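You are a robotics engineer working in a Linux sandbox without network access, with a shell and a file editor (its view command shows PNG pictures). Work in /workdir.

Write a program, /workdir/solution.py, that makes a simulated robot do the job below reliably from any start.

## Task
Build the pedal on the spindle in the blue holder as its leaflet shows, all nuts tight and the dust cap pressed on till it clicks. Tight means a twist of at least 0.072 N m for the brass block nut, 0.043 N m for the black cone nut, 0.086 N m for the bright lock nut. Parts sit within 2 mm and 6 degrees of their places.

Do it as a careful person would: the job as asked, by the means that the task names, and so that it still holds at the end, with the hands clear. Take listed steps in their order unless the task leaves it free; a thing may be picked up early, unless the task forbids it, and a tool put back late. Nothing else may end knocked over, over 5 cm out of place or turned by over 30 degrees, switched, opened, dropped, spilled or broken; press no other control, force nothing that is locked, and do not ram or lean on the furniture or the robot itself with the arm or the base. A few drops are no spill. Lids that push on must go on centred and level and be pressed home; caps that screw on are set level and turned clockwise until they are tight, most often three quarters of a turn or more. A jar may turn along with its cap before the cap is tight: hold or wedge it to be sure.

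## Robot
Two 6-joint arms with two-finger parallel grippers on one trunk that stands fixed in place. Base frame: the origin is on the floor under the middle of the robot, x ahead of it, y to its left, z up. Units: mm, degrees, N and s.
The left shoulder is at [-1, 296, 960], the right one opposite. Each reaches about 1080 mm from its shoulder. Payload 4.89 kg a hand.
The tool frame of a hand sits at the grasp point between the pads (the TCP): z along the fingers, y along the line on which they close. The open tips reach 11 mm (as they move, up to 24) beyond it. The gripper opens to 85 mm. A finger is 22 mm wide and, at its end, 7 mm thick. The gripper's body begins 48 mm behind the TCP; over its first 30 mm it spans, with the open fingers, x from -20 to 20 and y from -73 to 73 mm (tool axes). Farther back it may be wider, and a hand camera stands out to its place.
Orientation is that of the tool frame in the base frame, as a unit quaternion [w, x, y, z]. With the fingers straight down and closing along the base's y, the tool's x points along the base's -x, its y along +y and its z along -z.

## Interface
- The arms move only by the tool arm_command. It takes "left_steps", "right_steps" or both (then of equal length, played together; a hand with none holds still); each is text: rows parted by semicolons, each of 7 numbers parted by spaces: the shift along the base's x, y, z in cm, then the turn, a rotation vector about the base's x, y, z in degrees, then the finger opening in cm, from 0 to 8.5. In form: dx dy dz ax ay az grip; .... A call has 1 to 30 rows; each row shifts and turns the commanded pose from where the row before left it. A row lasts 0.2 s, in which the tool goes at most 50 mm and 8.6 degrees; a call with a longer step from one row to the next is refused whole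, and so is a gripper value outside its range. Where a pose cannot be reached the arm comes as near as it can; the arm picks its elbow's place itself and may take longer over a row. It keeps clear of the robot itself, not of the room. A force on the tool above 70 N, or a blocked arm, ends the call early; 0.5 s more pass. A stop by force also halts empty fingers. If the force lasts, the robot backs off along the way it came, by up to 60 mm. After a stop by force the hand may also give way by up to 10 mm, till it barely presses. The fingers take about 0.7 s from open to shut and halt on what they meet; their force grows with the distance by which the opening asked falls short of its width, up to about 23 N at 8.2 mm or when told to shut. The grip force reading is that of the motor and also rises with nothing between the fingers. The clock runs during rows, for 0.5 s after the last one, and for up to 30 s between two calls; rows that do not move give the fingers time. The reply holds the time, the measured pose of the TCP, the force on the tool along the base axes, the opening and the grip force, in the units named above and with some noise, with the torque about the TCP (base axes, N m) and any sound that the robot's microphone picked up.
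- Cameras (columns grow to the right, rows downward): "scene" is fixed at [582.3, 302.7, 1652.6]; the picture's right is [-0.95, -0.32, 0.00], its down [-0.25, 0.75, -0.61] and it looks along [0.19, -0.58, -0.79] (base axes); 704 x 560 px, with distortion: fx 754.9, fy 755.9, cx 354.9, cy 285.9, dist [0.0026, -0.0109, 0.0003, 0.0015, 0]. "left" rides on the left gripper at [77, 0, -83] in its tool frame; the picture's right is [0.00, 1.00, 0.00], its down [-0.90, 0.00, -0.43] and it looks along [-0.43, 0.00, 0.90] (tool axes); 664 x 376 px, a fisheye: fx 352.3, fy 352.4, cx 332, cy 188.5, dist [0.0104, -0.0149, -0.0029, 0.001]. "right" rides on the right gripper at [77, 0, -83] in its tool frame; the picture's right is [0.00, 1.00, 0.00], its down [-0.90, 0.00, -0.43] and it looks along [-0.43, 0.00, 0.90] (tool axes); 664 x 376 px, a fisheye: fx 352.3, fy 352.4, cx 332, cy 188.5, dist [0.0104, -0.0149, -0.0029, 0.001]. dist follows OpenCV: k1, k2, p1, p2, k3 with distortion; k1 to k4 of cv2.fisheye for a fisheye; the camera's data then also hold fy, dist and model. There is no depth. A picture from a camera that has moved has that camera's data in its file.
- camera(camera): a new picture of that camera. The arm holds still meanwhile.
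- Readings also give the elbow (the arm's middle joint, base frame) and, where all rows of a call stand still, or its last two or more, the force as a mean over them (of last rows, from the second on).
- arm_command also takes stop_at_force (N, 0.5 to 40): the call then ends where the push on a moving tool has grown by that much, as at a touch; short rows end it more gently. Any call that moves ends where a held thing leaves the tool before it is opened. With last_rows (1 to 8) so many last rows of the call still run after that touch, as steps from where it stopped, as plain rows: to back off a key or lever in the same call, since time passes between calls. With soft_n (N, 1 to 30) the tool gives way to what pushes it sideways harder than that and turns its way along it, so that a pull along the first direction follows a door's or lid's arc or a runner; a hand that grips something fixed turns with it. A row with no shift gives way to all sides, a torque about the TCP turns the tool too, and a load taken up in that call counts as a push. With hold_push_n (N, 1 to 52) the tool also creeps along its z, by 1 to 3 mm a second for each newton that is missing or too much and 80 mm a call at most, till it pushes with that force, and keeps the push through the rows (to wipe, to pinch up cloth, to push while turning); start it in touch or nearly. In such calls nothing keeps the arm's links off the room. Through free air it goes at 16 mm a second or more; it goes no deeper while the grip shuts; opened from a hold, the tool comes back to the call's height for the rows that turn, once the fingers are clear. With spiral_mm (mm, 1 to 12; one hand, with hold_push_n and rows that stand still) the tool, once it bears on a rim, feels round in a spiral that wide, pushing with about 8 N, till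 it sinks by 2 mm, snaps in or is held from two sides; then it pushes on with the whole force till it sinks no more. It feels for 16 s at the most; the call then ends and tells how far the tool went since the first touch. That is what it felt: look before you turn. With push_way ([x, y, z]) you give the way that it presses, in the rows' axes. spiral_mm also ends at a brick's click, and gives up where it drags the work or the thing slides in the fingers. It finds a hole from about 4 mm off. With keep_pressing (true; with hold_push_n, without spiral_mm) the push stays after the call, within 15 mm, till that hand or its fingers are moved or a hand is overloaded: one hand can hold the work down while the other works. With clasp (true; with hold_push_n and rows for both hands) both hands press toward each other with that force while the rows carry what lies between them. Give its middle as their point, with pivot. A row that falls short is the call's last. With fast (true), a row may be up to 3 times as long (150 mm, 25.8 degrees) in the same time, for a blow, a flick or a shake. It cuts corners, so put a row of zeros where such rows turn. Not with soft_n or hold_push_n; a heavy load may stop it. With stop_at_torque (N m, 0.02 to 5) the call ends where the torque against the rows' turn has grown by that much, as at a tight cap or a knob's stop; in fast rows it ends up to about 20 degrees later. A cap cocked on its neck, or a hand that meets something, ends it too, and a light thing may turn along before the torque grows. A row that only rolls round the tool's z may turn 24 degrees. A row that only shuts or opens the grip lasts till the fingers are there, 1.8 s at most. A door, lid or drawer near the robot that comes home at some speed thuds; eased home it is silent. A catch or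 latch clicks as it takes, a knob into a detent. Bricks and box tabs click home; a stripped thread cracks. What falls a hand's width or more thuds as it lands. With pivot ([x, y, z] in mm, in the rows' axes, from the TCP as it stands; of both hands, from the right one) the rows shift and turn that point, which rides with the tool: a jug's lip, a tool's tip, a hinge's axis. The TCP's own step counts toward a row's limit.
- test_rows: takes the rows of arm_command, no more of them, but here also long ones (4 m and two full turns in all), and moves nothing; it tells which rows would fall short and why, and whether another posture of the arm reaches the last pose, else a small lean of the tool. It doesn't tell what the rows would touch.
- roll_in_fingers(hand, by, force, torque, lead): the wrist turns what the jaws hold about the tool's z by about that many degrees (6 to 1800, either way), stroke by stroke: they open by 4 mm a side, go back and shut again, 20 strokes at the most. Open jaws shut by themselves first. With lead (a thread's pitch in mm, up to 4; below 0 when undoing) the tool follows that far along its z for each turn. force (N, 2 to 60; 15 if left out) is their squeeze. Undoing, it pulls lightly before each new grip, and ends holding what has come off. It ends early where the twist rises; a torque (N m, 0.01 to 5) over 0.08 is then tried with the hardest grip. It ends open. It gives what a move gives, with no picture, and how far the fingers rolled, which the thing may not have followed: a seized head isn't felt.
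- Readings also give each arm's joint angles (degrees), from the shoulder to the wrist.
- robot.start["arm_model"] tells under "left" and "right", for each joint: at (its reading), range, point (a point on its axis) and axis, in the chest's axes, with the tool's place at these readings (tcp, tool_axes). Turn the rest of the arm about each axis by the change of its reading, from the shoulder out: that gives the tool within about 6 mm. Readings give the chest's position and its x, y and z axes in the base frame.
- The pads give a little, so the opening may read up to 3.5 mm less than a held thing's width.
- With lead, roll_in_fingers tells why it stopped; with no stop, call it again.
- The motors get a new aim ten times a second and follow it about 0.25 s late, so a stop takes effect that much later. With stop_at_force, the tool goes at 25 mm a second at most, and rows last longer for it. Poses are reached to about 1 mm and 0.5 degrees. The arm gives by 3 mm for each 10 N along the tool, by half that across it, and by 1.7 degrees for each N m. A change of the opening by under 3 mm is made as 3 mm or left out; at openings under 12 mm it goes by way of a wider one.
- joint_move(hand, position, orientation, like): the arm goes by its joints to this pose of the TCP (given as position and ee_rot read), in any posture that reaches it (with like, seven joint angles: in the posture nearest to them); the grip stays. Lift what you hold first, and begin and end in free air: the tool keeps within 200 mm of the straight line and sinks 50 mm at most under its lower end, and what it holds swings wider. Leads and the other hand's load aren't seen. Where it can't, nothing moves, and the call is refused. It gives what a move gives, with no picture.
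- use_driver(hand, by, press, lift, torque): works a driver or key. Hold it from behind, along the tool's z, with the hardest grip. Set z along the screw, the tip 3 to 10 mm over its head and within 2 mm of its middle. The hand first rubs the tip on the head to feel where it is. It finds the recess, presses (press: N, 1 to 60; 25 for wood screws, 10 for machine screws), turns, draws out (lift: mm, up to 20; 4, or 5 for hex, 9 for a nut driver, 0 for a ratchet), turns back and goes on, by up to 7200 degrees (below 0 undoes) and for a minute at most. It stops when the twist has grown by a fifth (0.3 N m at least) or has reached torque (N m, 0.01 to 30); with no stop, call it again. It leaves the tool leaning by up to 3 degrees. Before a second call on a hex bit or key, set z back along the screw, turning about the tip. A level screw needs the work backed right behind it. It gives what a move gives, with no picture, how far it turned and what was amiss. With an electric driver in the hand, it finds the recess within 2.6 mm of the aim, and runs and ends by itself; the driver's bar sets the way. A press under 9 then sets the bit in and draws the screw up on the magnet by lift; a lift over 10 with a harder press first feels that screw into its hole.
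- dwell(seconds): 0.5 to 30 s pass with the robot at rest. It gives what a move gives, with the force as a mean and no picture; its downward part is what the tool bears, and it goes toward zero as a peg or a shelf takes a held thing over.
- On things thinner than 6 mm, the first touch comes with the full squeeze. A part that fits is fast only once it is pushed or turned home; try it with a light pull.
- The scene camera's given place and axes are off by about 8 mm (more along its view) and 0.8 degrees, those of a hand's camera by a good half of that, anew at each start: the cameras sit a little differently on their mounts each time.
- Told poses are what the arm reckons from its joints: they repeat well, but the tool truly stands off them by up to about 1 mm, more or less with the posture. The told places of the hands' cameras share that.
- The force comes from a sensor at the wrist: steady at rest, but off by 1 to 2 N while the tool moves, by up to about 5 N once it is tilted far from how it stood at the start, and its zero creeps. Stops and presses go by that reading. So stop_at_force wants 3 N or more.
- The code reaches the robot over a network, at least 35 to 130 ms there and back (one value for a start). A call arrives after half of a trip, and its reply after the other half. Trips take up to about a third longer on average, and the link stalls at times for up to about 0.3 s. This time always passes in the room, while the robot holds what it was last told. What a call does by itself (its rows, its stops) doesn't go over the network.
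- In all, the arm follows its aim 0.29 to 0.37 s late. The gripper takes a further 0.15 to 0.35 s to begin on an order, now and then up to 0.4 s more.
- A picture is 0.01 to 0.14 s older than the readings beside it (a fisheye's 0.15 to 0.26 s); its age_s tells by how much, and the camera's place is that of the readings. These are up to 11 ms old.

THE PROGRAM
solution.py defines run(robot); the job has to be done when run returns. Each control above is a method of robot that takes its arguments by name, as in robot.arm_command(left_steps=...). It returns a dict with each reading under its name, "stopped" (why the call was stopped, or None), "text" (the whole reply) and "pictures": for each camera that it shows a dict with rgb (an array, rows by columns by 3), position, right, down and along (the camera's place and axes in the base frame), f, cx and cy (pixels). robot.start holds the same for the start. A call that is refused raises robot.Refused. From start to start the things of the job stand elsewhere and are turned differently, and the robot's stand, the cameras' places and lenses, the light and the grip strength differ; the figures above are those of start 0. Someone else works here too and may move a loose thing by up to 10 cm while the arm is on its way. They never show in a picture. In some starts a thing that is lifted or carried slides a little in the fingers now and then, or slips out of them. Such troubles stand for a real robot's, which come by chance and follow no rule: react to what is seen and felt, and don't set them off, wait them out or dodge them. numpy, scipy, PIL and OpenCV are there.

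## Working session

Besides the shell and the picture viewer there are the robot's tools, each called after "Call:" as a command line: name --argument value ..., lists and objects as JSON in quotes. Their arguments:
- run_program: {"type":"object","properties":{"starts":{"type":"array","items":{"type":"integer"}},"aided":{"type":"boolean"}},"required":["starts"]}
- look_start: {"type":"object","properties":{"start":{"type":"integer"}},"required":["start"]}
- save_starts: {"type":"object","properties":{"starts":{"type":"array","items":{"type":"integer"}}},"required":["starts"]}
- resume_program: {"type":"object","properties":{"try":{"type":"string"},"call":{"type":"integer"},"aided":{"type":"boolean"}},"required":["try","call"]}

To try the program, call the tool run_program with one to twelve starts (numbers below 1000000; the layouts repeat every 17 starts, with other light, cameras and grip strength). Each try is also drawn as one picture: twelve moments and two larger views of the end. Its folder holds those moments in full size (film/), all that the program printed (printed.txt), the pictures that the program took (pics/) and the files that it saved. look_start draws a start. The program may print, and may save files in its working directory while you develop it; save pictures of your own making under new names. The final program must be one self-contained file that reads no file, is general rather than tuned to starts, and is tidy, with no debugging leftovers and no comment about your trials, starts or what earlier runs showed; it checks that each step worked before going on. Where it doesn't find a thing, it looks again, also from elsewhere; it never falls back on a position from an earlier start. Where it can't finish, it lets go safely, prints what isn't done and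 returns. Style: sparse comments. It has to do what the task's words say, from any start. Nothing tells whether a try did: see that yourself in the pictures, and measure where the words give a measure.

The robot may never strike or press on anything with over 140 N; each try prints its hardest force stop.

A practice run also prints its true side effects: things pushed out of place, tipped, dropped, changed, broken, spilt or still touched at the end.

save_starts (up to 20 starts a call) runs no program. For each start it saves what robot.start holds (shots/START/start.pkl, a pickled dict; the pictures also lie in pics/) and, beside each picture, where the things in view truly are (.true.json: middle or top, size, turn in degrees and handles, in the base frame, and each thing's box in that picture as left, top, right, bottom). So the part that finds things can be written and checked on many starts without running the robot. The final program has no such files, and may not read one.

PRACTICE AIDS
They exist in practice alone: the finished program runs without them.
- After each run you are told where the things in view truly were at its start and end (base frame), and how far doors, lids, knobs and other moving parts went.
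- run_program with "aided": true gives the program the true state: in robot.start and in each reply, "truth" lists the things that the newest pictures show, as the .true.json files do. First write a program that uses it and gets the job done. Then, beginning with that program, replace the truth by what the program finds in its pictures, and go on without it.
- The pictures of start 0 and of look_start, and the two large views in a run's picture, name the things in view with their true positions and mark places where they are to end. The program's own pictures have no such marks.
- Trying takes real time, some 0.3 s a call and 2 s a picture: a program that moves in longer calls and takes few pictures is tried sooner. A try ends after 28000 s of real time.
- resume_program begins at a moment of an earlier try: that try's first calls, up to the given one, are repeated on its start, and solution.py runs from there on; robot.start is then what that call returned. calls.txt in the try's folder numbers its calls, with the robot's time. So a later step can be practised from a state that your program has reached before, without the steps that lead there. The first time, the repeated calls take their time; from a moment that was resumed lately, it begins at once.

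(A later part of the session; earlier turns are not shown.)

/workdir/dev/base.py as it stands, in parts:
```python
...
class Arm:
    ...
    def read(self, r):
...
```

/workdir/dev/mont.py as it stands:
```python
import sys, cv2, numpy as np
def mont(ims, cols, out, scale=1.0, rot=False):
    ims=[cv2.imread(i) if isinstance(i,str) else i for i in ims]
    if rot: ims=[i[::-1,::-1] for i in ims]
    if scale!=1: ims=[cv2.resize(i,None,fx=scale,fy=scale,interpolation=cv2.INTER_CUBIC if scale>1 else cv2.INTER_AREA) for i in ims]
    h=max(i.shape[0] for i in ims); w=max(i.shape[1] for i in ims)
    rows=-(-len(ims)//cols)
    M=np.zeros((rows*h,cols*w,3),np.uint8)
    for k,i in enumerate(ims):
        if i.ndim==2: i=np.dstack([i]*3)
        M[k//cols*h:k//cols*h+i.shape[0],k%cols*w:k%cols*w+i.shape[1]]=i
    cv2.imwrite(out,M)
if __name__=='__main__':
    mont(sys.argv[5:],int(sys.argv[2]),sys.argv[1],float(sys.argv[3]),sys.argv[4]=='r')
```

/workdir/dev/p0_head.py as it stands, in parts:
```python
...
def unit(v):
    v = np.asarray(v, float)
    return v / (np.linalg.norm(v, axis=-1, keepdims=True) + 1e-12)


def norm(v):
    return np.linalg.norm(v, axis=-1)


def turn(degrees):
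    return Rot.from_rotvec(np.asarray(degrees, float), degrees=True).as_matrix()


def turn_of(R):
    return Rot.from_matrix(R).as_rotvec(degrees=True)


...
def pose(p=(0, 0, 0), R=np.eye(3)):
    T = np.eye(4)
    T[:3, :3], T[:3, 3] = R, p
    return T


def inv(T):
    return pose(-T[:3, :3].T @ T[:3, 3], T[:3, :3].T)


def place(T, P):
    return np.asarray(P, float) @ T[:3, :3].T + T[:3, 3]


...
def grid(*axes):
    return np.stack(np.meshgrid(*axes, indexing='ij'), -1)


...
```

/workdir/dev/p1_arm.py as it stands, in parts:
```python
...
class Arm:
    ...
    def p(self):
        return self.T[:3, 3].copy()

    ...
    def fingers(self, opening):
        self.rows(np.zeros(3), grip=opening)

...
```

Call:
run_program --starts '[14]'

```text
start 14: the program ran to its end; ended at 82 s after 76 calls; force stops 0; side effects: none; picture: runs/009_start14/film.png
truly, at the start (base frame, mm): dust seal middle [566.0, -582.0, 759.0], turned -102.0 degrees; ball cage middle [580.0, -518.0, 759.0], turned -102.0 degrees; ball cage middle [716.0, -480.0, 759.0], turned -102.0 degrees; pedal cup middle [628.0, -595.0, 762.0], turned -102.0 degrees; pedal cup middle [642.0, -531.0, 758.0], turned -102.0 degrees; pedal cage frame middle [550.0, -380.0, 751.0], turned -109.0 degrees; chrome barrel middle [540.0, -299.0, 792.0], turned -69.0 degrees; tread block middle [774.0, -337.0, 781.0], turned 45.0 degrees; tread block middle [359.0, -217.0, 751.0], turned -88.0 degrees; outer end plate middle [570.0, -183.0, 759.0], turned -69.0 degrees; spindle washer middle [689.0, -607.0, 758.0], turned -102.0 degrees; brass block nut middle [443.0, -200.0, 761.0], turned -69.0 degrees; brass block nut middle [464.0, -256.0, 761.0], turned -69.0 degrees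; black cone nut middle [702.0, -544.0, 761.0], turned -102.0 degrees; bright lock nut middle [754.0, -611.0, 760.0], turned -102.0 degrees; black dust cap middle [763.0, -386.0, 752.0], turned 74.0 degrees
truly, at the end (base frame, mm): dust seal middle [566.0, -582.0, 759.0], turned -102.0 degrees; ball cage middle [580.0, -518.0, 759.0], turned -102.0 degrees; ball cage middle [716.0, -480.0, 759.0], turned -102.0 degrees; pedal cup middle [628.0, -595.0, 762.0], turned -102.0 degrees; pedal cup middle [642.0, -531.0, 758.0], turned -102.0 degrees; pedal cage frame middle [550.0, -380.0, 751.0], turned -109.0 degrees; chrome barrel middle [540.0, -299.0, 792.0], turned -69.0 degrees; tread block middle [774.0, -337.0, 781.0], turned 45.0 degrees; tread block middle [359.0, -217.0, 751.0], turned -88.0 degrees; outer end plate middle [570.0, -183.0, 759.0], turned -69.0 degrees; spindle washer middle [689.0, -607.0, 758.0], turned -102.0 degrees; brass block nut middle [443.0, -200.0, 761.0], turned -69.0 degrees; brass block nut middle [464.0, -256.0, 761.0], turned -69.0 degrees; black cone nut middle [702.0, -544.0, 761.0], turned -102.0 degrees; bright lock nut middle [754.0, -611.0, 760.0], turned -102.0 degrees; black dust cap middle [763.0, -386.0, 752.0], turned 74.0 degrees
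```

```bash
cd /workdir/dev; cat > p2_cam.py <<'EOF'
# ---------------------------------------------------------------- the hand camera

def pad_tip(opening):
    """How far the fingertips reach beyond the tool point at an opening."""
    return np.sqrt(57.1 ** 2 - (opening / 2 - 4.9) ** 2) - 32.6


class View:
    """One picture of the fisheye hand camera."""

    def __init__(self, picture, opening):
        u, _, vt = np.linalg.svd(np.array([picture['right'], picture['down'], picture['along']], float).T)
        self.told = pose(picture['position'], u @ vt)
        self.T = self.told
        self.rgb, self.opening = np.asarray(picture['rgb']), opening
        self.f = np.array([picture['f'], picture.get('fy', picture['f'])])
        self.middle = np.array([picture['cx'], picture['cy']])
        self.k = np.array(picture['dist'], float)
        self.tool = None
        self.free = np.ones(self.rgb.shape[:2], np.float32)
        self.tone = np.log(self.rgb.astype(np.float32) + 14)
        soft = cv2.GaussianBlur(self.tone, (0, 0), 0.7)
        self.gx, self.gy = cv2.Scharr(soft, -1, 1, 0) / 32, cv2.Scharr(soft, -1, 0, 1) / 32

    @property
    def eye(self):
        return self.T[:3, 3]

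    def bend(self, t):
        t2, k = t * t, self.k
        return 1 + t2 * (k[0] + t2 * (k[1] + t2 * (k[2] + t2 * k[3])))

    def local_px(self, q):
        r = np.hypot(q[..., 0], q[..., 1]) + 1e-9
        t = np.minimum(np.arctan2(r, q[..., 2]), 1.4)
        return q[..., :2] * (t * self.bend(t) / r)[..., None] * self.f + self.middle

    def px(self, P):
        return self.local_px((np.asarray(P, float) - self.eye) @ self.T[:3, :3])

    def local_ray(self, uv):
        a = (np.asarray(uv, float) - self.middle) / self.f
        t = d = norm(a) + 1e-12
        for _ in range(5):
            t = d / self.bend(t)
        return np.concatenate([a * (np.sin(t) / d)[..., None], np.cos(t)[..., None]], -1)

    def ray(self, uv):
        return self.local_ray(uv) @ self.T[:3, :3].T

    def at_height(self, uv, z):
        d = self.ray(uv)
        return self.eye + d * ((z - self.eye[2]) / d[..., 2])[..., None]

    def mount(self, told_mount, true_mount):
        """Places the camera by its calibrated mount and masks the fingers."""
        self.tool = self.told @ inv(told_mount)
        self.T = self.tool @ true_mount
        self.free = np.zeros(self.rgb.shape[:2], np.float32)
        self.free[2:-2, 2:-2] = 1
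        half, tip = self.opening / 2, pad_tip(self.opening)
        for side in (-1, 1):
            for x, ys, zs in ((11.5, (half - 0.3, half + 7.5), (tip - 38, tip + 0.5)),
                              (9, (half + 6, half + 13), (tip - 45, tip - 4)),
                              (21, (half - 1, half + 34), (tip - 70, tip - 39))):
                corners = grid(np.linspace(-x, x, 3), side * np.array(ys), np.linspace(*zs, 4)).reshape(-1, 3)
                outline = cv2.convexHull(np.round(self.px(place(self.tool, corners))).astype(np.int32))
                cv2.fillConvexPoly(self.free, outline, 0)
        self.free = cv2.erode(self.free, np.ones((3, 3), np.uint8))
        return self


def matched_rays(views):
    """Rays to features that pairs of nearby views share: first views, second views and both rays."""
    sift, matcher = cv2.SIFT_create(900, contrastThreshold=0.025), cv2.BFMatcher()
    features = []
    for v in views:
        mask = cv2.erode(v.free, np.ones((21, 21), np.uint8)).astype(np.uint8)
        points, descriptors = sift.detectAndCompute(cv2.cvtColor(v.rgb, cv2.COLOR_RGB2GRAY), mask)
        features.append((v.local_ray(np.reshape([p.pt for p in points], (-1, 2)) - 0.25), descriptors))
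    found = []
    for i, j in itertools.combinations(range(len(views)), 2):
        if min(len(features[i][0]), len(features[j][0])) > 10 and 40 < norm(views[i].eye - views[j].eye) < 260:
            good = [a for a, b in matcher.knnMatch(features[i][1], features[j][1], 2) if a.distance < 0.7 * b.distance]
            for m in sorted(good, key=lambda m: m.distance)[:60]:
                found.append((i, j, features[i][0][m.queryIdx], features[j][0][m.trainIdx]))
    return [np.array(column) for column in zip(*found)]


def epipolar_errors(cameras, matches):
    i, j, a, b = matches
    a, b = np.einsum('nij,nj->ni', cameras[i, :3, :3], a), np.einsum('nij,nj->ni', cameras[j, :3, :3], b)
    baseline = unit(cameras[j, :3, 3] - cameras[i, :3, 3])
    across = np.hypot(norm(np.cross(a, baseline)), norm(np.cross(b, baseline)))
    return 350 * np.sum(np.cross(a, b) * baseline, -1) / across


EOF
cat > dv.py <<'EOF'
import pickle, glob, json, sys, os, time
for f in sorted(glob.glob('/workdir/dev/p[0-9]*_*.py')): exec(compile(open(f).read(), f, 'exec'))
from mont import mont
np.set_printoptions(precision=2, suppress=True, linewidth=170)
def truth(start):
    T={}
    for c in ['scene','left','right']:
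        for t in json.load(open(f'/workdir/shots/{start%17}/pics/000_{c}.true.json'))['things']:
            T[(t['name'],tuple(t['centre']))]=t
    return list(T.values())
def raw_survey(start):
    D=pickle.load(open(sorted(glob.glob(f'/workdir/runs/*_start{start}/survey.pkl'))[-1],'rb'))
    V=[View(v['pic'],v['w']) for v in D['views']]
    M=np.array([inv(pose(v['p'],v['R']))@w.told for v,w in zip(D['views'],V)])
    told=pose(M[:,:3,3].mean(0),Rot.from_matrix(M[:,:3,:3]).mean().as_matrix())
    return V,told,D
EOF
cat > t_cal.py <<'EOF'
from dv import *
V,told,D=raw_survey(int(sys.argv[1]))
print(told[:3,3],turn_of(told[:3,:3]))
for v in V: v.mount(told,told)
t=time.time(); m=matched_rays(V); print(len(m[0]),time.time()-t)
tools=np.array([v.tool for v in V])
mk=lambda x: pose(told[:3,3]+x[:3],turn(x[3:6])@told[:3,:3])
e=epipolar_errors(tools@told,m); keep=abs(e)<12; m=[c[keep] for c in m]; print(keep.mean(),np.median(abs(e)))
s=least_squares(lambda x: np.r_[epipolar_errors(tools@mk(x),m),x[:3]/5,x[3:]/.5],np.zeros(6),loss='cauchy',f_scale=.5)
e=epipolar_errors(tools@mk(s.x),m); print(s.x,np.median(abs(e)),np.mean(abs(e)<1))
print('per view',np.array([np.median(abs(e[(m[0]==i)|(m[1]==i)])) for i in range(len(V))]))
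print([int(((m[0]==i)|(m[1]==i)).sum()) for i in range(len(V))])
out=[]
for v in (V[0],V[-1]):
    v.mount(told,mk(s.x)); im=v.rgb[:,:,::-1].copy(); im=(255*(im/255.)**.6).astype(np.uint8)
    S=4; im=cv2.resize(im,None,fx=S,fy=S,interpolation=cv2.INTER_CUBIC)
    h,tip=v.opening/2,pad_tip(v.opening)
    for sd in(-1,1):
        for a,b in (((11,h,tip-37),(11,h,tip)),((11,h+6.5,tip-37),(11,h+6.5,tip)),((11,h,tip),(11,h+6.5,tip)),((11,h,tip),(-11,h,tip)),((-11,h,tip),(-11,h,tip-37))):
            P=np.linspace(a,b,10)*[1,sd,1]
            for u in v.px(place(v.tool,P)): cv2.circle(im,tuple(np.round((u+.5)*S-.5).astype(int)),1,(0,0,255),-1)
    fr=cv2.resize(v.free,None,fx=S,fy=S,interpolation=cv2.INTER_NEAREST)
    im[(cv2.morphologyEx(fr,cv2.MORPH_GRADIENT,np.ones((2,2)))>0)]=(0,255,0)
    out.append(im[225*S:376*S,110*S:560*S])
mont(out,1,'../pics/m.png')
EOF
python3 t_cal.py 14
```

```text
[ 76.65   0.77 -83.03] [-19.95 -20.02  88.38]
6762 1.88456130027771
0.7222715173025732 3.4104176462030145
[-5.84 -0.66  9.63 -0.22 -0.21 -0.  ] 0.28813098825412436 0.8372235872235873
per view [0.33 0.33 0.27 0.5  0.6  1.06 0.43 0.41 0.47 0.36 0.28 0.3  0.22 0.24 0.25 0.28 0.41 0.32 0.25 0.24 0.31 0.25 0.29 0.29 0.27]
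[297, 616, 350, 42, 60, 43, 141, 222, 121, 339, 701, 530, 535, 662, 407, 466, 343, 533, 520, 449, 313, 521, 528, 492, 537]
```

View /workdir/pics/m.png

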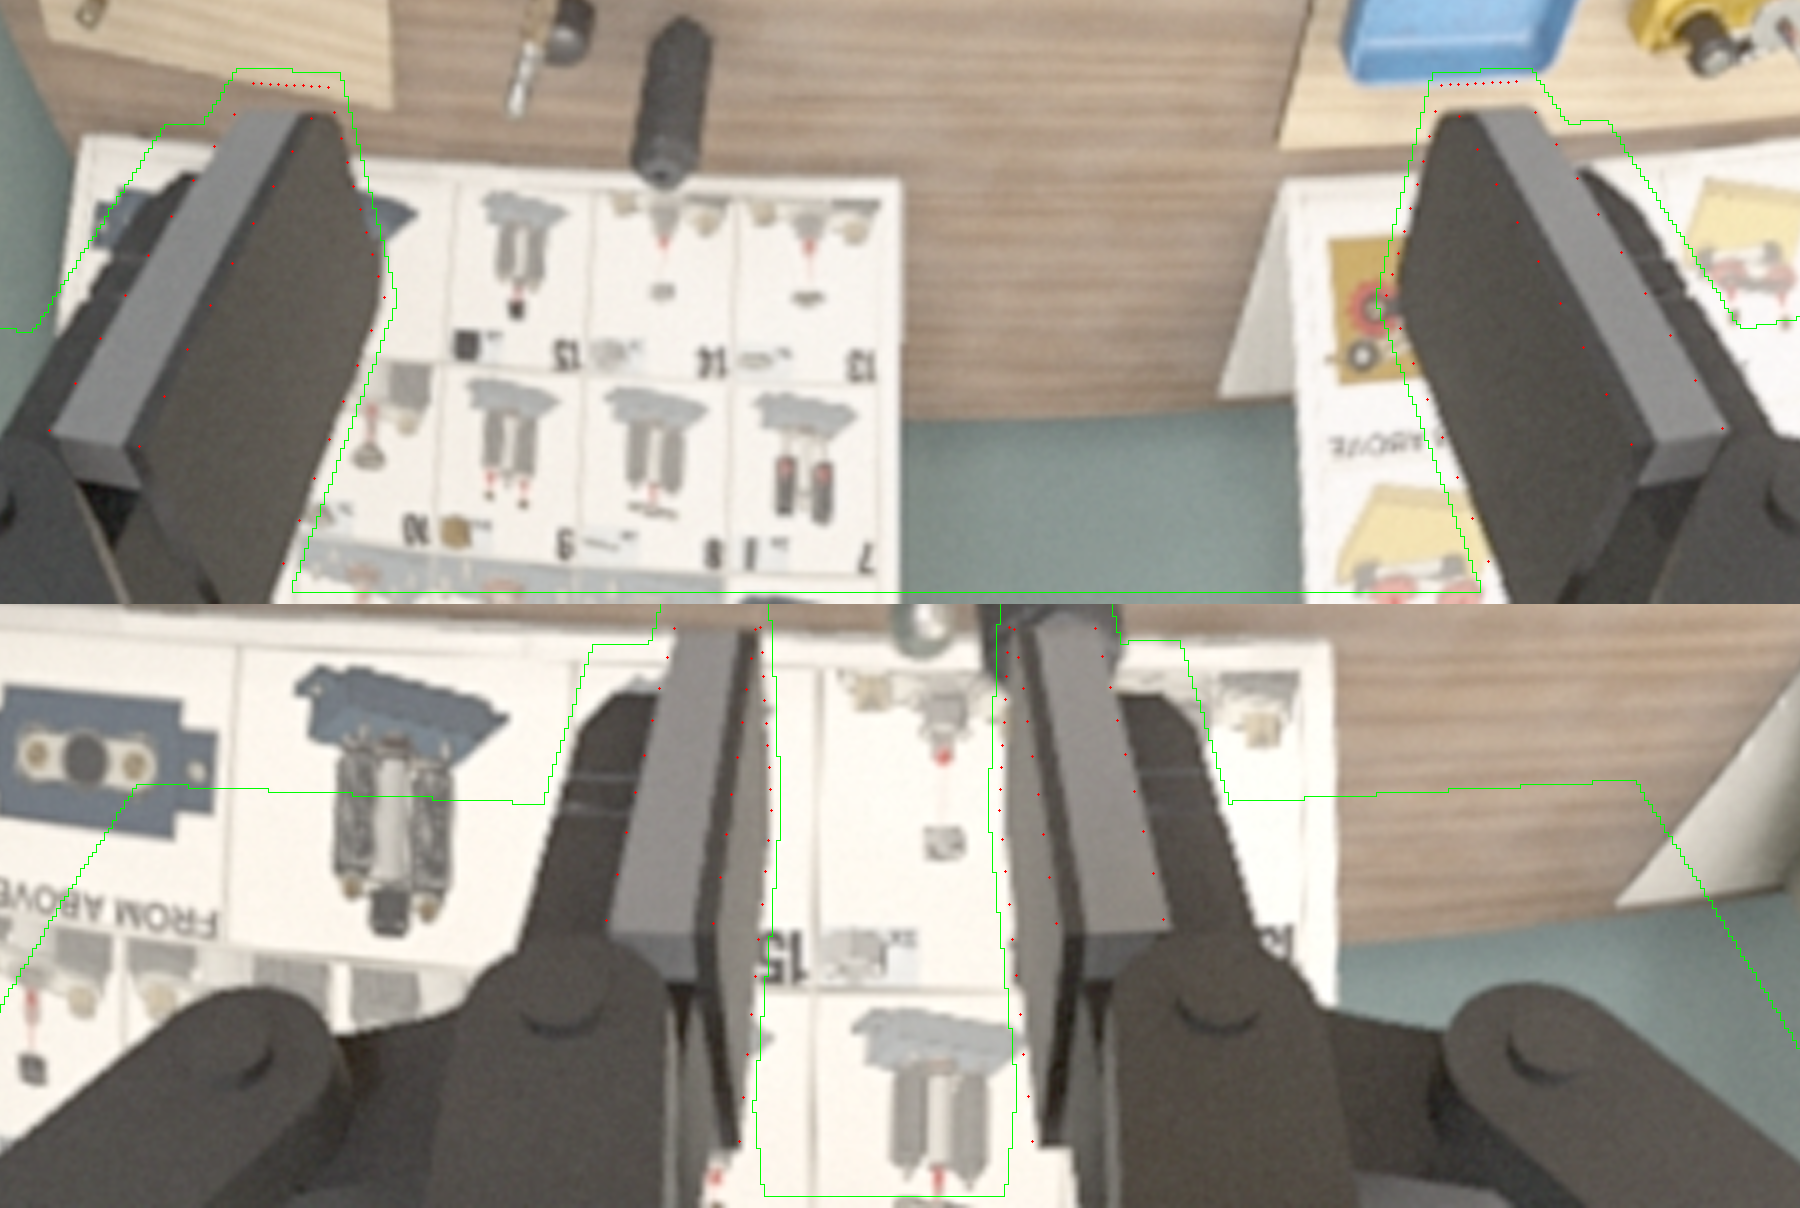

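Call:
run_program --starts '[0,1,2,3,4,5,6,7]'

```text
start 0: the program ran to its end; ended at 87 s after 76 calls; force stops 0; side effects: none; picture: runs/010_start0/film.png
truly, at the start (base frame, mm): dust seal middle [774.0, -515.0, 759.0], turned -77.0 degrees; ball cage middle [760.0, -451.0, 759.0], turned -77.0 degrees; ball cage middle [867.0, -360.0, 759.0], turned -77.0 degrees; pedal cup middle [836.0, -500.0, 762.0], turned -77.0 degrees; pedal cup middle [821.0, -437.0, 758.0], turned -77.0 degrees; pedal cage frame middle [932.0, -219.0, 790.0], turned -145.0 degrees; chrome barrel middle [769.0, -149.0, 792.0], turned -94.0 degrees; tread block middle [992.0, -8.0, 781.0], turned -93.0 degrees; tread block middle [989.0, -118.0, 762.0], turned -5.0 degrees; outer end plate middle [846.0, -57.0, 759.0], turned -94.0 degrees; spindle washer middle [896.0, -486.0, 758.0], turned -77.0 degrees; brass block nut middle [724.0, -18.0, 761.0], turned -94.0 degrees; brass block nut middle [719.0, -78.0, 761.0], turned -94.0 degrees; black cone nut middle [881.0, -423.0, 761.0], turned -77.0 degrees; bright lock nut middle [957.0, -462.0, 760.0], turned -77.0 degrees; black dust cap middle [717.0, -261.0, 752.0], turned -77.0 degrees
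truly, at the end (base frame, mm): dust seal middle [774.0, -515.0, 759.0], turned -77.0 degrees; ball cage middle [760.0, -451.0, 759.0], turned -77.0 degrees; ball cage middle [867.0, -360.0, 759.0], turned -77.0 degrees; pedal cup middle [836.0, -500.0, 762.0], turned -77.0 degrees; pedal cup middle [821.0, -437.0, 758.0], turned -77.0 degrees; pedal cage frame middle [932.0, -219.0, 790.0], turned -145.0 degrees; chrome barrel middle [769.0, -149.0, 792.0], turned -94.0 degrees; tread block middle [992.0, -8.0, 781.0], turned -93.0 degrees; tread block middle [989.0, -118.0, 762.0], turned -5.0 degrees; outer end plate middle [846.0, -57.0, 759.0], turned -94.0 degrees; spindle washer middle [896.0, -486.0, 758.0], turned -77.0 degrees; brass block nut middle [724.0, -18.0, 761.0], turned -94.0 degrees; brass block nut middle [719.0, -78.0, 761.0], turned -94.0 degrees; black cone nut middle [881.0, -423.0, 761.0], turned -77.0 degrees; bright lock nut middle [957.0, -462.0, 760.0], turned -77.0 degrees; black dust cap middle [717.0, -261.0, 752.0], turned -77.0 degrees

start 1: the program ran to its end; ended at 86 s after 76 calls; force stops 0; side effects: none; picture: runs/010_start1/film.png
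truly, at the start (base frame, mm): dust seal middle [460.0, -609.0, 759.0], turned -95.0 degrees; ball cage middle [466.0, -544.0, 759.0], turned -95.0 degrees; ball cage middle [595.0, -490.0, 759.0], turned -95.0 degrees; pedal cup middle [523.0, -614.0, 762.0], turned -95.0 degrees; pedal cup middle [528.0, -549.0, 758.0], turned -95.0 degrees; pedal cage frame middle [744.0, -386.0, 790.0], turned -127.0 degrees; chrome barrel middle [635.0, -255.0, 792.0], turned -98.0 degrees; tread block middle [835.0, -397.0, 781.0], turned -145.0 degrees; tread block middle [729.0, -364.0, 754.0], turned -37.0 degrees; outer end plate middle [718.0, -169.0, 759.0], turned -98.0 degrees; spindle washer middle [585.0, -619.0, 758.0], turned -95.0 degrees; brass block nut middle [598.0, -121.0, 761.0], turned -98.0 degrees; brass block nut middle [590.0, -181.0, 761.0], turned -98.0 degrees; black cone nut middle [590.0, -554.0, 761.0], turned -95.0 degrees; bright lock nut middle [651.0, -614.0, 760.0], turned -95.0 degrees; black dust cap middle [678.0, -140.0, 761.0], turned 67.0 degrees
truly, at the end (base frame, mm): dust seal middle [460.0, -609.0, 759.0], turned -95.0 degrees; ball cage middle [466.0, -544.0, 759.0], turned -95.0 degrees; ball cage middle [595.0, -490.0, 759.0], turned -95.0 degrees; pedal cup middle [523.0, -614.0, 762.0], turned -95.0 degrees; pedal cup middle [528.0, -549.0, 758.0], turned -95.0 degrees; pedal cage frame middle [744.0, -386.0, 790.0], turned -127.0 degrees; chrome barrel middle [635.0, -255.0, 792.0], turned -98.0 degrees; tread block middle [835.0, -397.0, 781.0], turned -145.0 degrees; tread block middle [729.0, -364.0, 754.0], turned -37.0 degrees; outer end plate middle [718.0, -169.0, 759.0], turned -98.0 degrees; spindle washer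 middle [585.0, -619.0, 758.0], turned -95.0 degrees; brass block nut middle [598.0, -121.0, 761.0], turned -98.0 degrees; brass block nut middle [590.0, -181.0, 761.0], turned -98.0 degrees; black cone nut middle [590.0, -554.0, 761.0], turned -95.0 degrees; bright lock nut middle [651.0, -614.0, 760.0], turned -95.0 degrees; black dust cap middle [678.0, -140.0, 761.0], turned 67.0 degrees

start 2: the program ran to its end; ended at 83 s after 76 calls; force stops 0; side effects: none; picture: runs/010_start2/film.png
truly, at the start (base frame, mm): dust seal middle [485.0, -507.0, 759.0], turned -89.0 degrees; ball cage middle [484.0, -442.0, 759.0], turned -89.0 degrees; ball cage middle [608.0, -376.0, 759.0], turned -89.0 degrees; pedal cup middle [548.0, -507.0, 762.0], turned -89.0 degrees; pedal cup middle [547.0, -442.0, 758.0], turned -89.0 degrees; pedal cage frame middle [794.0, -263.0, 790.0], turned 174.0 degrees; chrome barrel middle [664.0, -167.0, 792.0], turned -87.0 degrees; tread block middle [607.0, -279.0, 781.0], turned -92.0 degrees; tread block middle [724.0, -303.0, 781.0], turned -110.0 degrees; outer end plate middle [729.0, -66.0, 759.0], turned -87.0 degrees; spindle washer middle [610.0, -506.0, 758.0], turned -89.0 degrees; brass block nut middle [602.0, -43.0, 761.0], turned -87.0 degrees; brass block nut middle [606.0, -103.0, 761.0], turned -87.0 degrees; black cone nut middle [609.0, -441.0, 761.0], turned -89.0 degrees; bright lock nut middle [674.0, -496.0, 760.0], turned -89.0 degrees; black dust cap middle [406.0, -135.0, 752.0], turned -145.0 degrees
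truly, at the end (base frame, mm): dust seal middle [485.0, -507.0, 759.0], turned -89.0 degrees; ball cage middle [484.0, -442.0, 759.0], turned -89.0 degrees; ball cage middle [608.0, -376.0, 759.0], turned -89.0 degrees; pedal cup middle [548.0, -507.0, 762.0], turned -89.0 degrees; pedal cup middle [547.0, -442.0, 758.0], turned -89.0 degrees; pedal cage frame middle [794.0, -263.0, 790.0], turned 174.0 degrees; chrome barrel middle [664.0, -167.0, 792.0], turned -87.0 degrees; tread block middle [607.0, -279.0, 781.0], turned -92.0 degrees; tread block middle [724.0, -303.0, 781.0], turned -110.0 degrees; outer end plate middle [729.0, -66.0, 759.0], turned -87.0 degrees; spindle washer middle [610.0, -506.0, 758.0], turned -89.0 degrees; brass block nut middle [602.0, -43.0, 761.0], turned -87.0 degrees; brass block nut middle [606.0, -103.0, 761.0], turned -87.0 degrees; black cone nut middle [609.0, -441.0, 761.0], turned -89.0 degrees; bright lock nut middle [674.0, -496.0, 760.0], turned -89.0 degrees; black dust cap middle [406.0, -135.0, 752.0], turned -145.0 degrees

start 3: the program ran to its end; ended at 84 s after 76 calls; force stops 0; side effects: none; picture: runs/010_start3/film.png
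truly, at the start (base frame, mm): dust seal middle [664.0, -631.0, 759.0], turned -92.0 degrees; ball cage middle [665.0, -566.0, 759.0], turned -92.0 degrees; pedal cup middle [727.0, -632.0, 762.0], turned -92.0 degrees; pedal cup middle [728.0, -567.0, 758.0], turned -92.0 degrees; pedal cage frame middle [858.0, -327.0, 790.0], turned 125.0 degrees; chrome barrel middle [729.0, -250.0, 792.0], turned -90.0 degrees; tread block middle [559.0, -463.0, 781.0], turned 144.0 degrees; tread block middle [854.0, -103.0, 790.0], turned 98.0 degrees; outer end plate middle [798.0, -153.0, 759.0], turned -90.0 degrees; spindle washer middle [789.0, -634.0, 758.0], turned -92.0 degrees; brass block nut middle [673.0, -123.0, 761.0], turned -90.0 degrees; brass block nut middle [673.0, -183.0, 761.0], turned -90.0 degrees; black cone nut middle [790.0, -569.0, 761.0], turned -92.0 degrees; bright lock nut middle [854.0, -626.0, 760.0], turned -92.0 degrees; black dust cap middle [599.0, -368.0, 752.0], turned 92.0 degrees; pulley middle [655.0, 30.0, 761.0], turned -90.0 degrees
truly, at the end (base frame, mm): dust seal middle [664.0, -631.0, 759.0], turned -92.0 degrees; ball cage middle [665.0, -566.0, 759.0], turned -92.0 degrees; ball cage middle [792.0, -504.0, 759.0], turned -92.0 degrees; pedal cup middle [727.0, -632.0, 762.0], turned -92.0 degrees; pedal cup middle [728.0, -567.0, 758.0], turned -92.0 degrees; pedal cage frame middle [858.0, -327.0, 790.0], turned 125.0 degrees; chrome barrel middle [729.0, -250.0, 792.0], turned -90.0 degrees; tread block middle [559.0, -463.0, 781.0], turned 144.0 degrees; tread block middle [854.0, -103.0, 790.0], turned 98.0 degrees; outer end plate middle [798.0, -153.0, 759.0], turned -90.0 degrees; spindle washer middle [789.0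, -634.0, 758.0], turned -92.0 degrees; brass block nut middle [673.0, -123.0, 761.0], turned -90.0 degrees; brass block nut middle [673.0, -183.0, 761.0], turned -90.0 degrees; black cone nut middle [790.0, -569.0, 761.0], turned -92.0 degrees; bright lock nut middle [854.0, -626.0, 760.0], turned -92.0 degrees; black dust cap middle [599.0, -368.0, 752.0], turned 92.0 degrees
short [754.09566109 192.46327298 960.        ] [672.4 204.3 960. ] None
short [854.09566109 192.46327298 960.        ] [852.6  89.  959.6] None
short [804.09566109 122.46327298 960.        ] [845.   91.9 959.7] None
short [824.09566109  52.46327298 960.        ] [816.2  52.2 959. ] None

start 4: the program ran to its end; ended at 91 s after 76 calls; force stops 0; side effects: none; picture: runs/010_start4/film.png
truly, at the start (base frame, mm): dust seal middle [691.0, -578.0, 759.0], turned -81.0 degrees; ball cage middle [681.0, -514.0, 759.0], turned -81.0 degrees; ball cage middle [794.0, -429.0, 759.0], turned -81.0 degrees; pedal cup middle [753.0, -568.0, 762.0], turned -81.0 degrees; pedal cup middle [743.0, -503.0, 758.0], turned -81.0 degrees; pedal cage frame middle [747.0, -191.0, 753.0], turned -3.0 degrees; chrome barrel middle [741.0, -207.0, 792.0], turned -92.0 degrees; tread block middle [593.0, -115.0, 781.0], turned -94.0 degrees; tread block middle [872.0, -63.0, 790.0], turned 103.0 degrees; outer end plate middle [814.0, -112.0, 759.0], turned -92.0 degrees; spindle washer middle [815.0, -558.0, 758.0], turned -81.0 degrees; brass block nut middle [690.0, -78.0, 761.0], turned -92.0 degrees; brass block nut middle [688.0, -138.0, 761.0], turned -92.0 degrees; black cone nut middle [804.0, -494.0, 761.0], turned -81.0 degrees; bright lock nut middle [877.0, -537.0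, 760.0], turned -81.0 degrees; black dust cap middle [844.0, -332.0, 752.0], turned -53.0 degrees
truly, at the end (base frame, mm): dust seal middle [691.0, -578.0, 759.0], turned -81.0 degrees; ball cage middle [681.0, -514.0, 759.0], turned -81.0 degrees; ball cage middle [794.0, -429.0, 759.0], turned -81.0 degrees; pedal cup middle [753.0, -568.0, 762.0], turned -81.0 degrees; pedal cup middle [743.0, -503.0, 758.0], turned -81.0 degrees; pedal cage frame middle [747.0, -191.0, 753.0], turned -3.0 degrees; chrome barrel middle [741.0, -207.0, 792.0], turned -92.0 degrees; tread block middle [593.0, -115.0, 781.0], turned -94.0 degrees; tread block middle [872.0, -63.0, 790.0], turned 103.0 degrees; outer end plate middle [814.0, -112.0, 759.0], turned -92.0 degrees; spindle washer middle [815.0, -558.0, 758.0], turned -81.0 degrees; brass block nut middle [690.0, -78.0, 761.0], turned -92.0 degrees; brass block nut middle [688.0, -138.0, 761.0], turned -92.0 degrees; black cone nut middle [804.0, -494.0, 761.0], turned -81.0 degrees; bright lock nut middle [877.0, -537.0, 760.0], turned -81.0 degrees; black dust cap middle [844.0, -332.0, 752.0], turned -53.0 degrees

start 5: the program ran to its end; ended at 85 s after 76 calls; force stops 0; side effects: none; picture: runs/010_start5/film.png
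truly, at the start (base frame, mm): dust seal middle [621.0, -572.0, 759.0], turned -90.0 degrees; ball cage middle [621.0, -507.0, 759.0], turned -90.0 degrees; ball cage middle [746.0, -443.0, 759.0], turned -90.0 degrees; pedal cup middle [684.0, -572.0, 762.0], turned -90.0 degrees; pedal cup middle [684.0, -507.0, 758.0], turned -90.0 degrees; pedal cage frame middle [849.0, -161.0, 770.0], turned -85.0 degrees; chrome barrel middle [623.0, -195.0, 792.0], turned -91.0 degrees; tread block middle [600.0, -244.0, 751.0], turned -9.0 degrees; tread block middle [844.0, -254.0, 781.0], turned 152.0 degrees; outer end plate middle [696.0, -100.0, 759.0], turned -91.0 degrees; spindle washer middle [746.0, -573.0, 758.0], turned -90.0 degrees; brass block nut middle [571.0, -67.0, 761.0], turned -91.0 degrees; brass block nut middle [570.0, -127.0, 761.0], turned -91.0 degrees; black cone nut middle [746.0, -508.0, 761.0], turned -90.0 degrees; bright lock nut middle [811.0, -563.0, 760.0], turned -90.0 degrees; black dust cap middle [573.0, -362.0, 752.0], turned -161.0 degrees
truly, at the end (base frame, mm): dust seal middle [621.0, -572.0, 759.0], turned -90.0 degrees; ball cage middle [621.0, -507.0, 759.0], turned -90.0 degrees; ball cage middle [746.0, -443.0, 759.0], turned -90.0 degrees; pedal cup middle [684.0, -572.0, 762.0], turned -90.0 degrees; pedal cup middle [684.0, -507.0, 758.0], turned -90.0 degrees; pedal cage frame middle [849.0, -161.0, 770.0], turned -85.0 degrees; chrome barrel middle [623.0, -195.0, 792.0], turned -91.0 degrees; tread block middle [600.0, -244.0, 751.0], turned -9.0 degrees; tread block middle [844.0, -254.0, 781.0], turned 152.0 degrees; outer end plate middle [696.0, -100.0, 759.0], turned -91.0 degrees; spindle washer middle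 [746.0, -573.0, 758.0], turned -90.0 degrees; brass block nut middle [571.0, -67.0, 761.0], turned -91.0 degrees; brass block nut middle [570.0, -127.0, 761.0], turned -91.0 degrees; black cone nut middle [746.0, -508.0, 761.0], turned -90.0 degrees; bright lock nut middle [811.0, -563.0, 760.0], turned -90.0 degrees; black dust cap middle [573.0, -362.0, 752.0], turned -161.0 degrees

start 6: the program ran to its end; ended at 87 s after 76 calls; force stops 0; side effects: none; picture: runs/010_start6/film.png
truly, at the start (base frame, mm): dust seal middle [530.0, -642.0, 759.0], turned -90.0 degrees; ball cage middle [530.0, -577.0, 759.0], turned -90.0 degrees; ball cage middle [655.0, -511.0, 759.0], turned -90.0 degrees; pedal cup middle [593.0, -642.0, 762.0], turned -90.0 degrees; pedal cup middle [593.0, -577.0, 758.0], turned -90.0 degrees; pedal cage frame middle [812.0, -455.0, 790.0], turned 166.0 degrees; chrome barrel middle [715.0, -290.0, 792.0], turned -92.0 degrees; tread block middle [786.0, -399.0, 781.0], turned -37.0 degrees; tread block middle [546.0, -231.0, 781.0], turned -114.0 degrees; outer end plate middle [788.0, -196.0, 759.0], turned -92.0 degrees; spindle washer middle [655.0, -641.0, 758.0], turned -90.0 degrees; brass block nut middle [665.0, -161.0, 761.0], turned -92.0 degrees; brass block nut middle [662.0, -221.0, 761.0], turned -92.0 degrees; black cone nut middle [655.0, -576.0, 761.0], turned -90.0 degrees; bright lock nut middle [720.0, -631.0, 760.0], turned -90.0 degrees; black dust cap middle [851.0, -391.0, 752.0], turned 140.0 degrees
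truly, at the end (base frame, mm): dust seal middle [530.0, -642.0, 759.0], turned -90.0 degrees; ball cage middle [530.0, -577.0, 759.0], turned -90.0 degrees; ball cage middle [655.0, -511.0, 759.0], turned -90.0 degrees; pedal cup middle [593.0, -642.0, 762.0], turned -90.0 degrees; pedal cup middle [593.0, -577.0, 758.0], turned -90.0 degrees; pedal cage frame middle [812.0, -455.0, 790.0], turned 166.0 degrees; chrome barrel middle [715.0, -290.0, 792.0], turned -92.0 degrees; tread block middle [786.0, -399.0, 781.0], turned -37.0 degrees; tread block middle [546.0, -231.0, 781.0], turned -114.0 degrees; outer end plate middle [788.0, -196.0, 759.0], turned -92.0 degrees; spindle washer middle [655.0, -641.0, 758.0], turned -90.0 degrees; brass block nut middle [665.0, -161.0, 761.0], turned -92.0 degrees; brass block nut middle [662.0, -221.0, 761.0], turned -92.0 degrees; black cone nut middle [655.0, -576.0, 761.0], turned -90.0 degrees; bright lock nut middle [720.0, -631.0, 760.0], turned -90.0 degrees; black dust cap middle [851.0, -391.0, 752.0], turned 140.0 degrees

start 7: the program ran to its end; ended at 83 s after 76 calls; force stops 0; side effects: none; picture: runs/010_start7/film.png
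truly, at the start (base frame, mm): dust seal middle [715.0, -512.0, 759.0], turned -97.0 degrees; ball cage middle [723.0, -448.0, 759.0], turned -97.0 degrees; ball cage middle [855.0, -399.0, 759.0], turned -97.0 degrees; pedal cup middle [777.0, -520.0, 762.0], turned -97.0 degrees; pedal cup middle [785.0, -455.0, 758.0], turned -97.0 degrees; pedal cage frame middle [603.0, -56.0, 790.0], turned 177.0 degrees; chrome barrel middle [765.0, -156.0, 792.0], turned -90.0 degrees; tread block middle [615.0, -275.0, 781.0], turned 164.0 degrees; tread block middle [698.0, -297.0, 781.0], turned 112.0 degrees; outer end plate middle [836.0, -59.0, 759.0], turned -90.0 degrees; spindle washer middle [839.0, -528.0, 758.0], turned -97.0 degrees; brass block nut middle [711.0, -29.0, 761.0], turned -90.0 degrees; brass block nut middle [711.0, -89.0, 761.0], turned -90.0 degrees; black cone nut middle [847.0, -463.0, 761.0], turned -97.0 degrees; bright lock nut middle [904.0, -526.0, 760.0], turned -97.0 degrees; black dust cap middle [617.0, -188.0, 752.0], turned -58.0 degrees
truly, at the end (base frame, mm): dust seal middle [715.0, -512.0, 759.0], turned -97.0 degrees; ball cage middle [723.0, -448.0, 759.0], turned -97.0 degrees; ball cage middle [855.0, -399.0, 759.0], turned -97.0 degrees; pedal cup middle [777.0, -520.0, 762.0], turned -97.0 degrees; pedal cup middle [785.0, -455.0, 758.0], turned -97.0 degrees; pedal cage frame middle [603.0, -56.0, 790.0], turned 177.0 degrees; chrome barrel middle [765.0, -156.0, 792.0], turned -90.0 degrees; tread block middle [615.0, -275.0, 781.0], turned 164.0 degrees; tread block middle [698.0, -297.0, 781.0], turned 112.0 degrees; outer end plate middle [836.0, -59.0, 759.0], turned -90.0 degrees; spindle washer middle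 [839.0, -528.0, 758.0], turned -97.0 degrees; brass block nut middle [711.0, -29.0, 761.0], turned -90.0 degrees; brass block nut middle [711.0, -89.0, 761.0], turned -90.0 degrees; black cone nut middle [847.0, -463.0, 761.0], turned -97.0 degrees; bright lock nut middle [904.0, -526.0, 760.0], turned -97.0 degrees; black dust cap middle [617.0, -188.0, 752.0], turned -58.0 degrees
```

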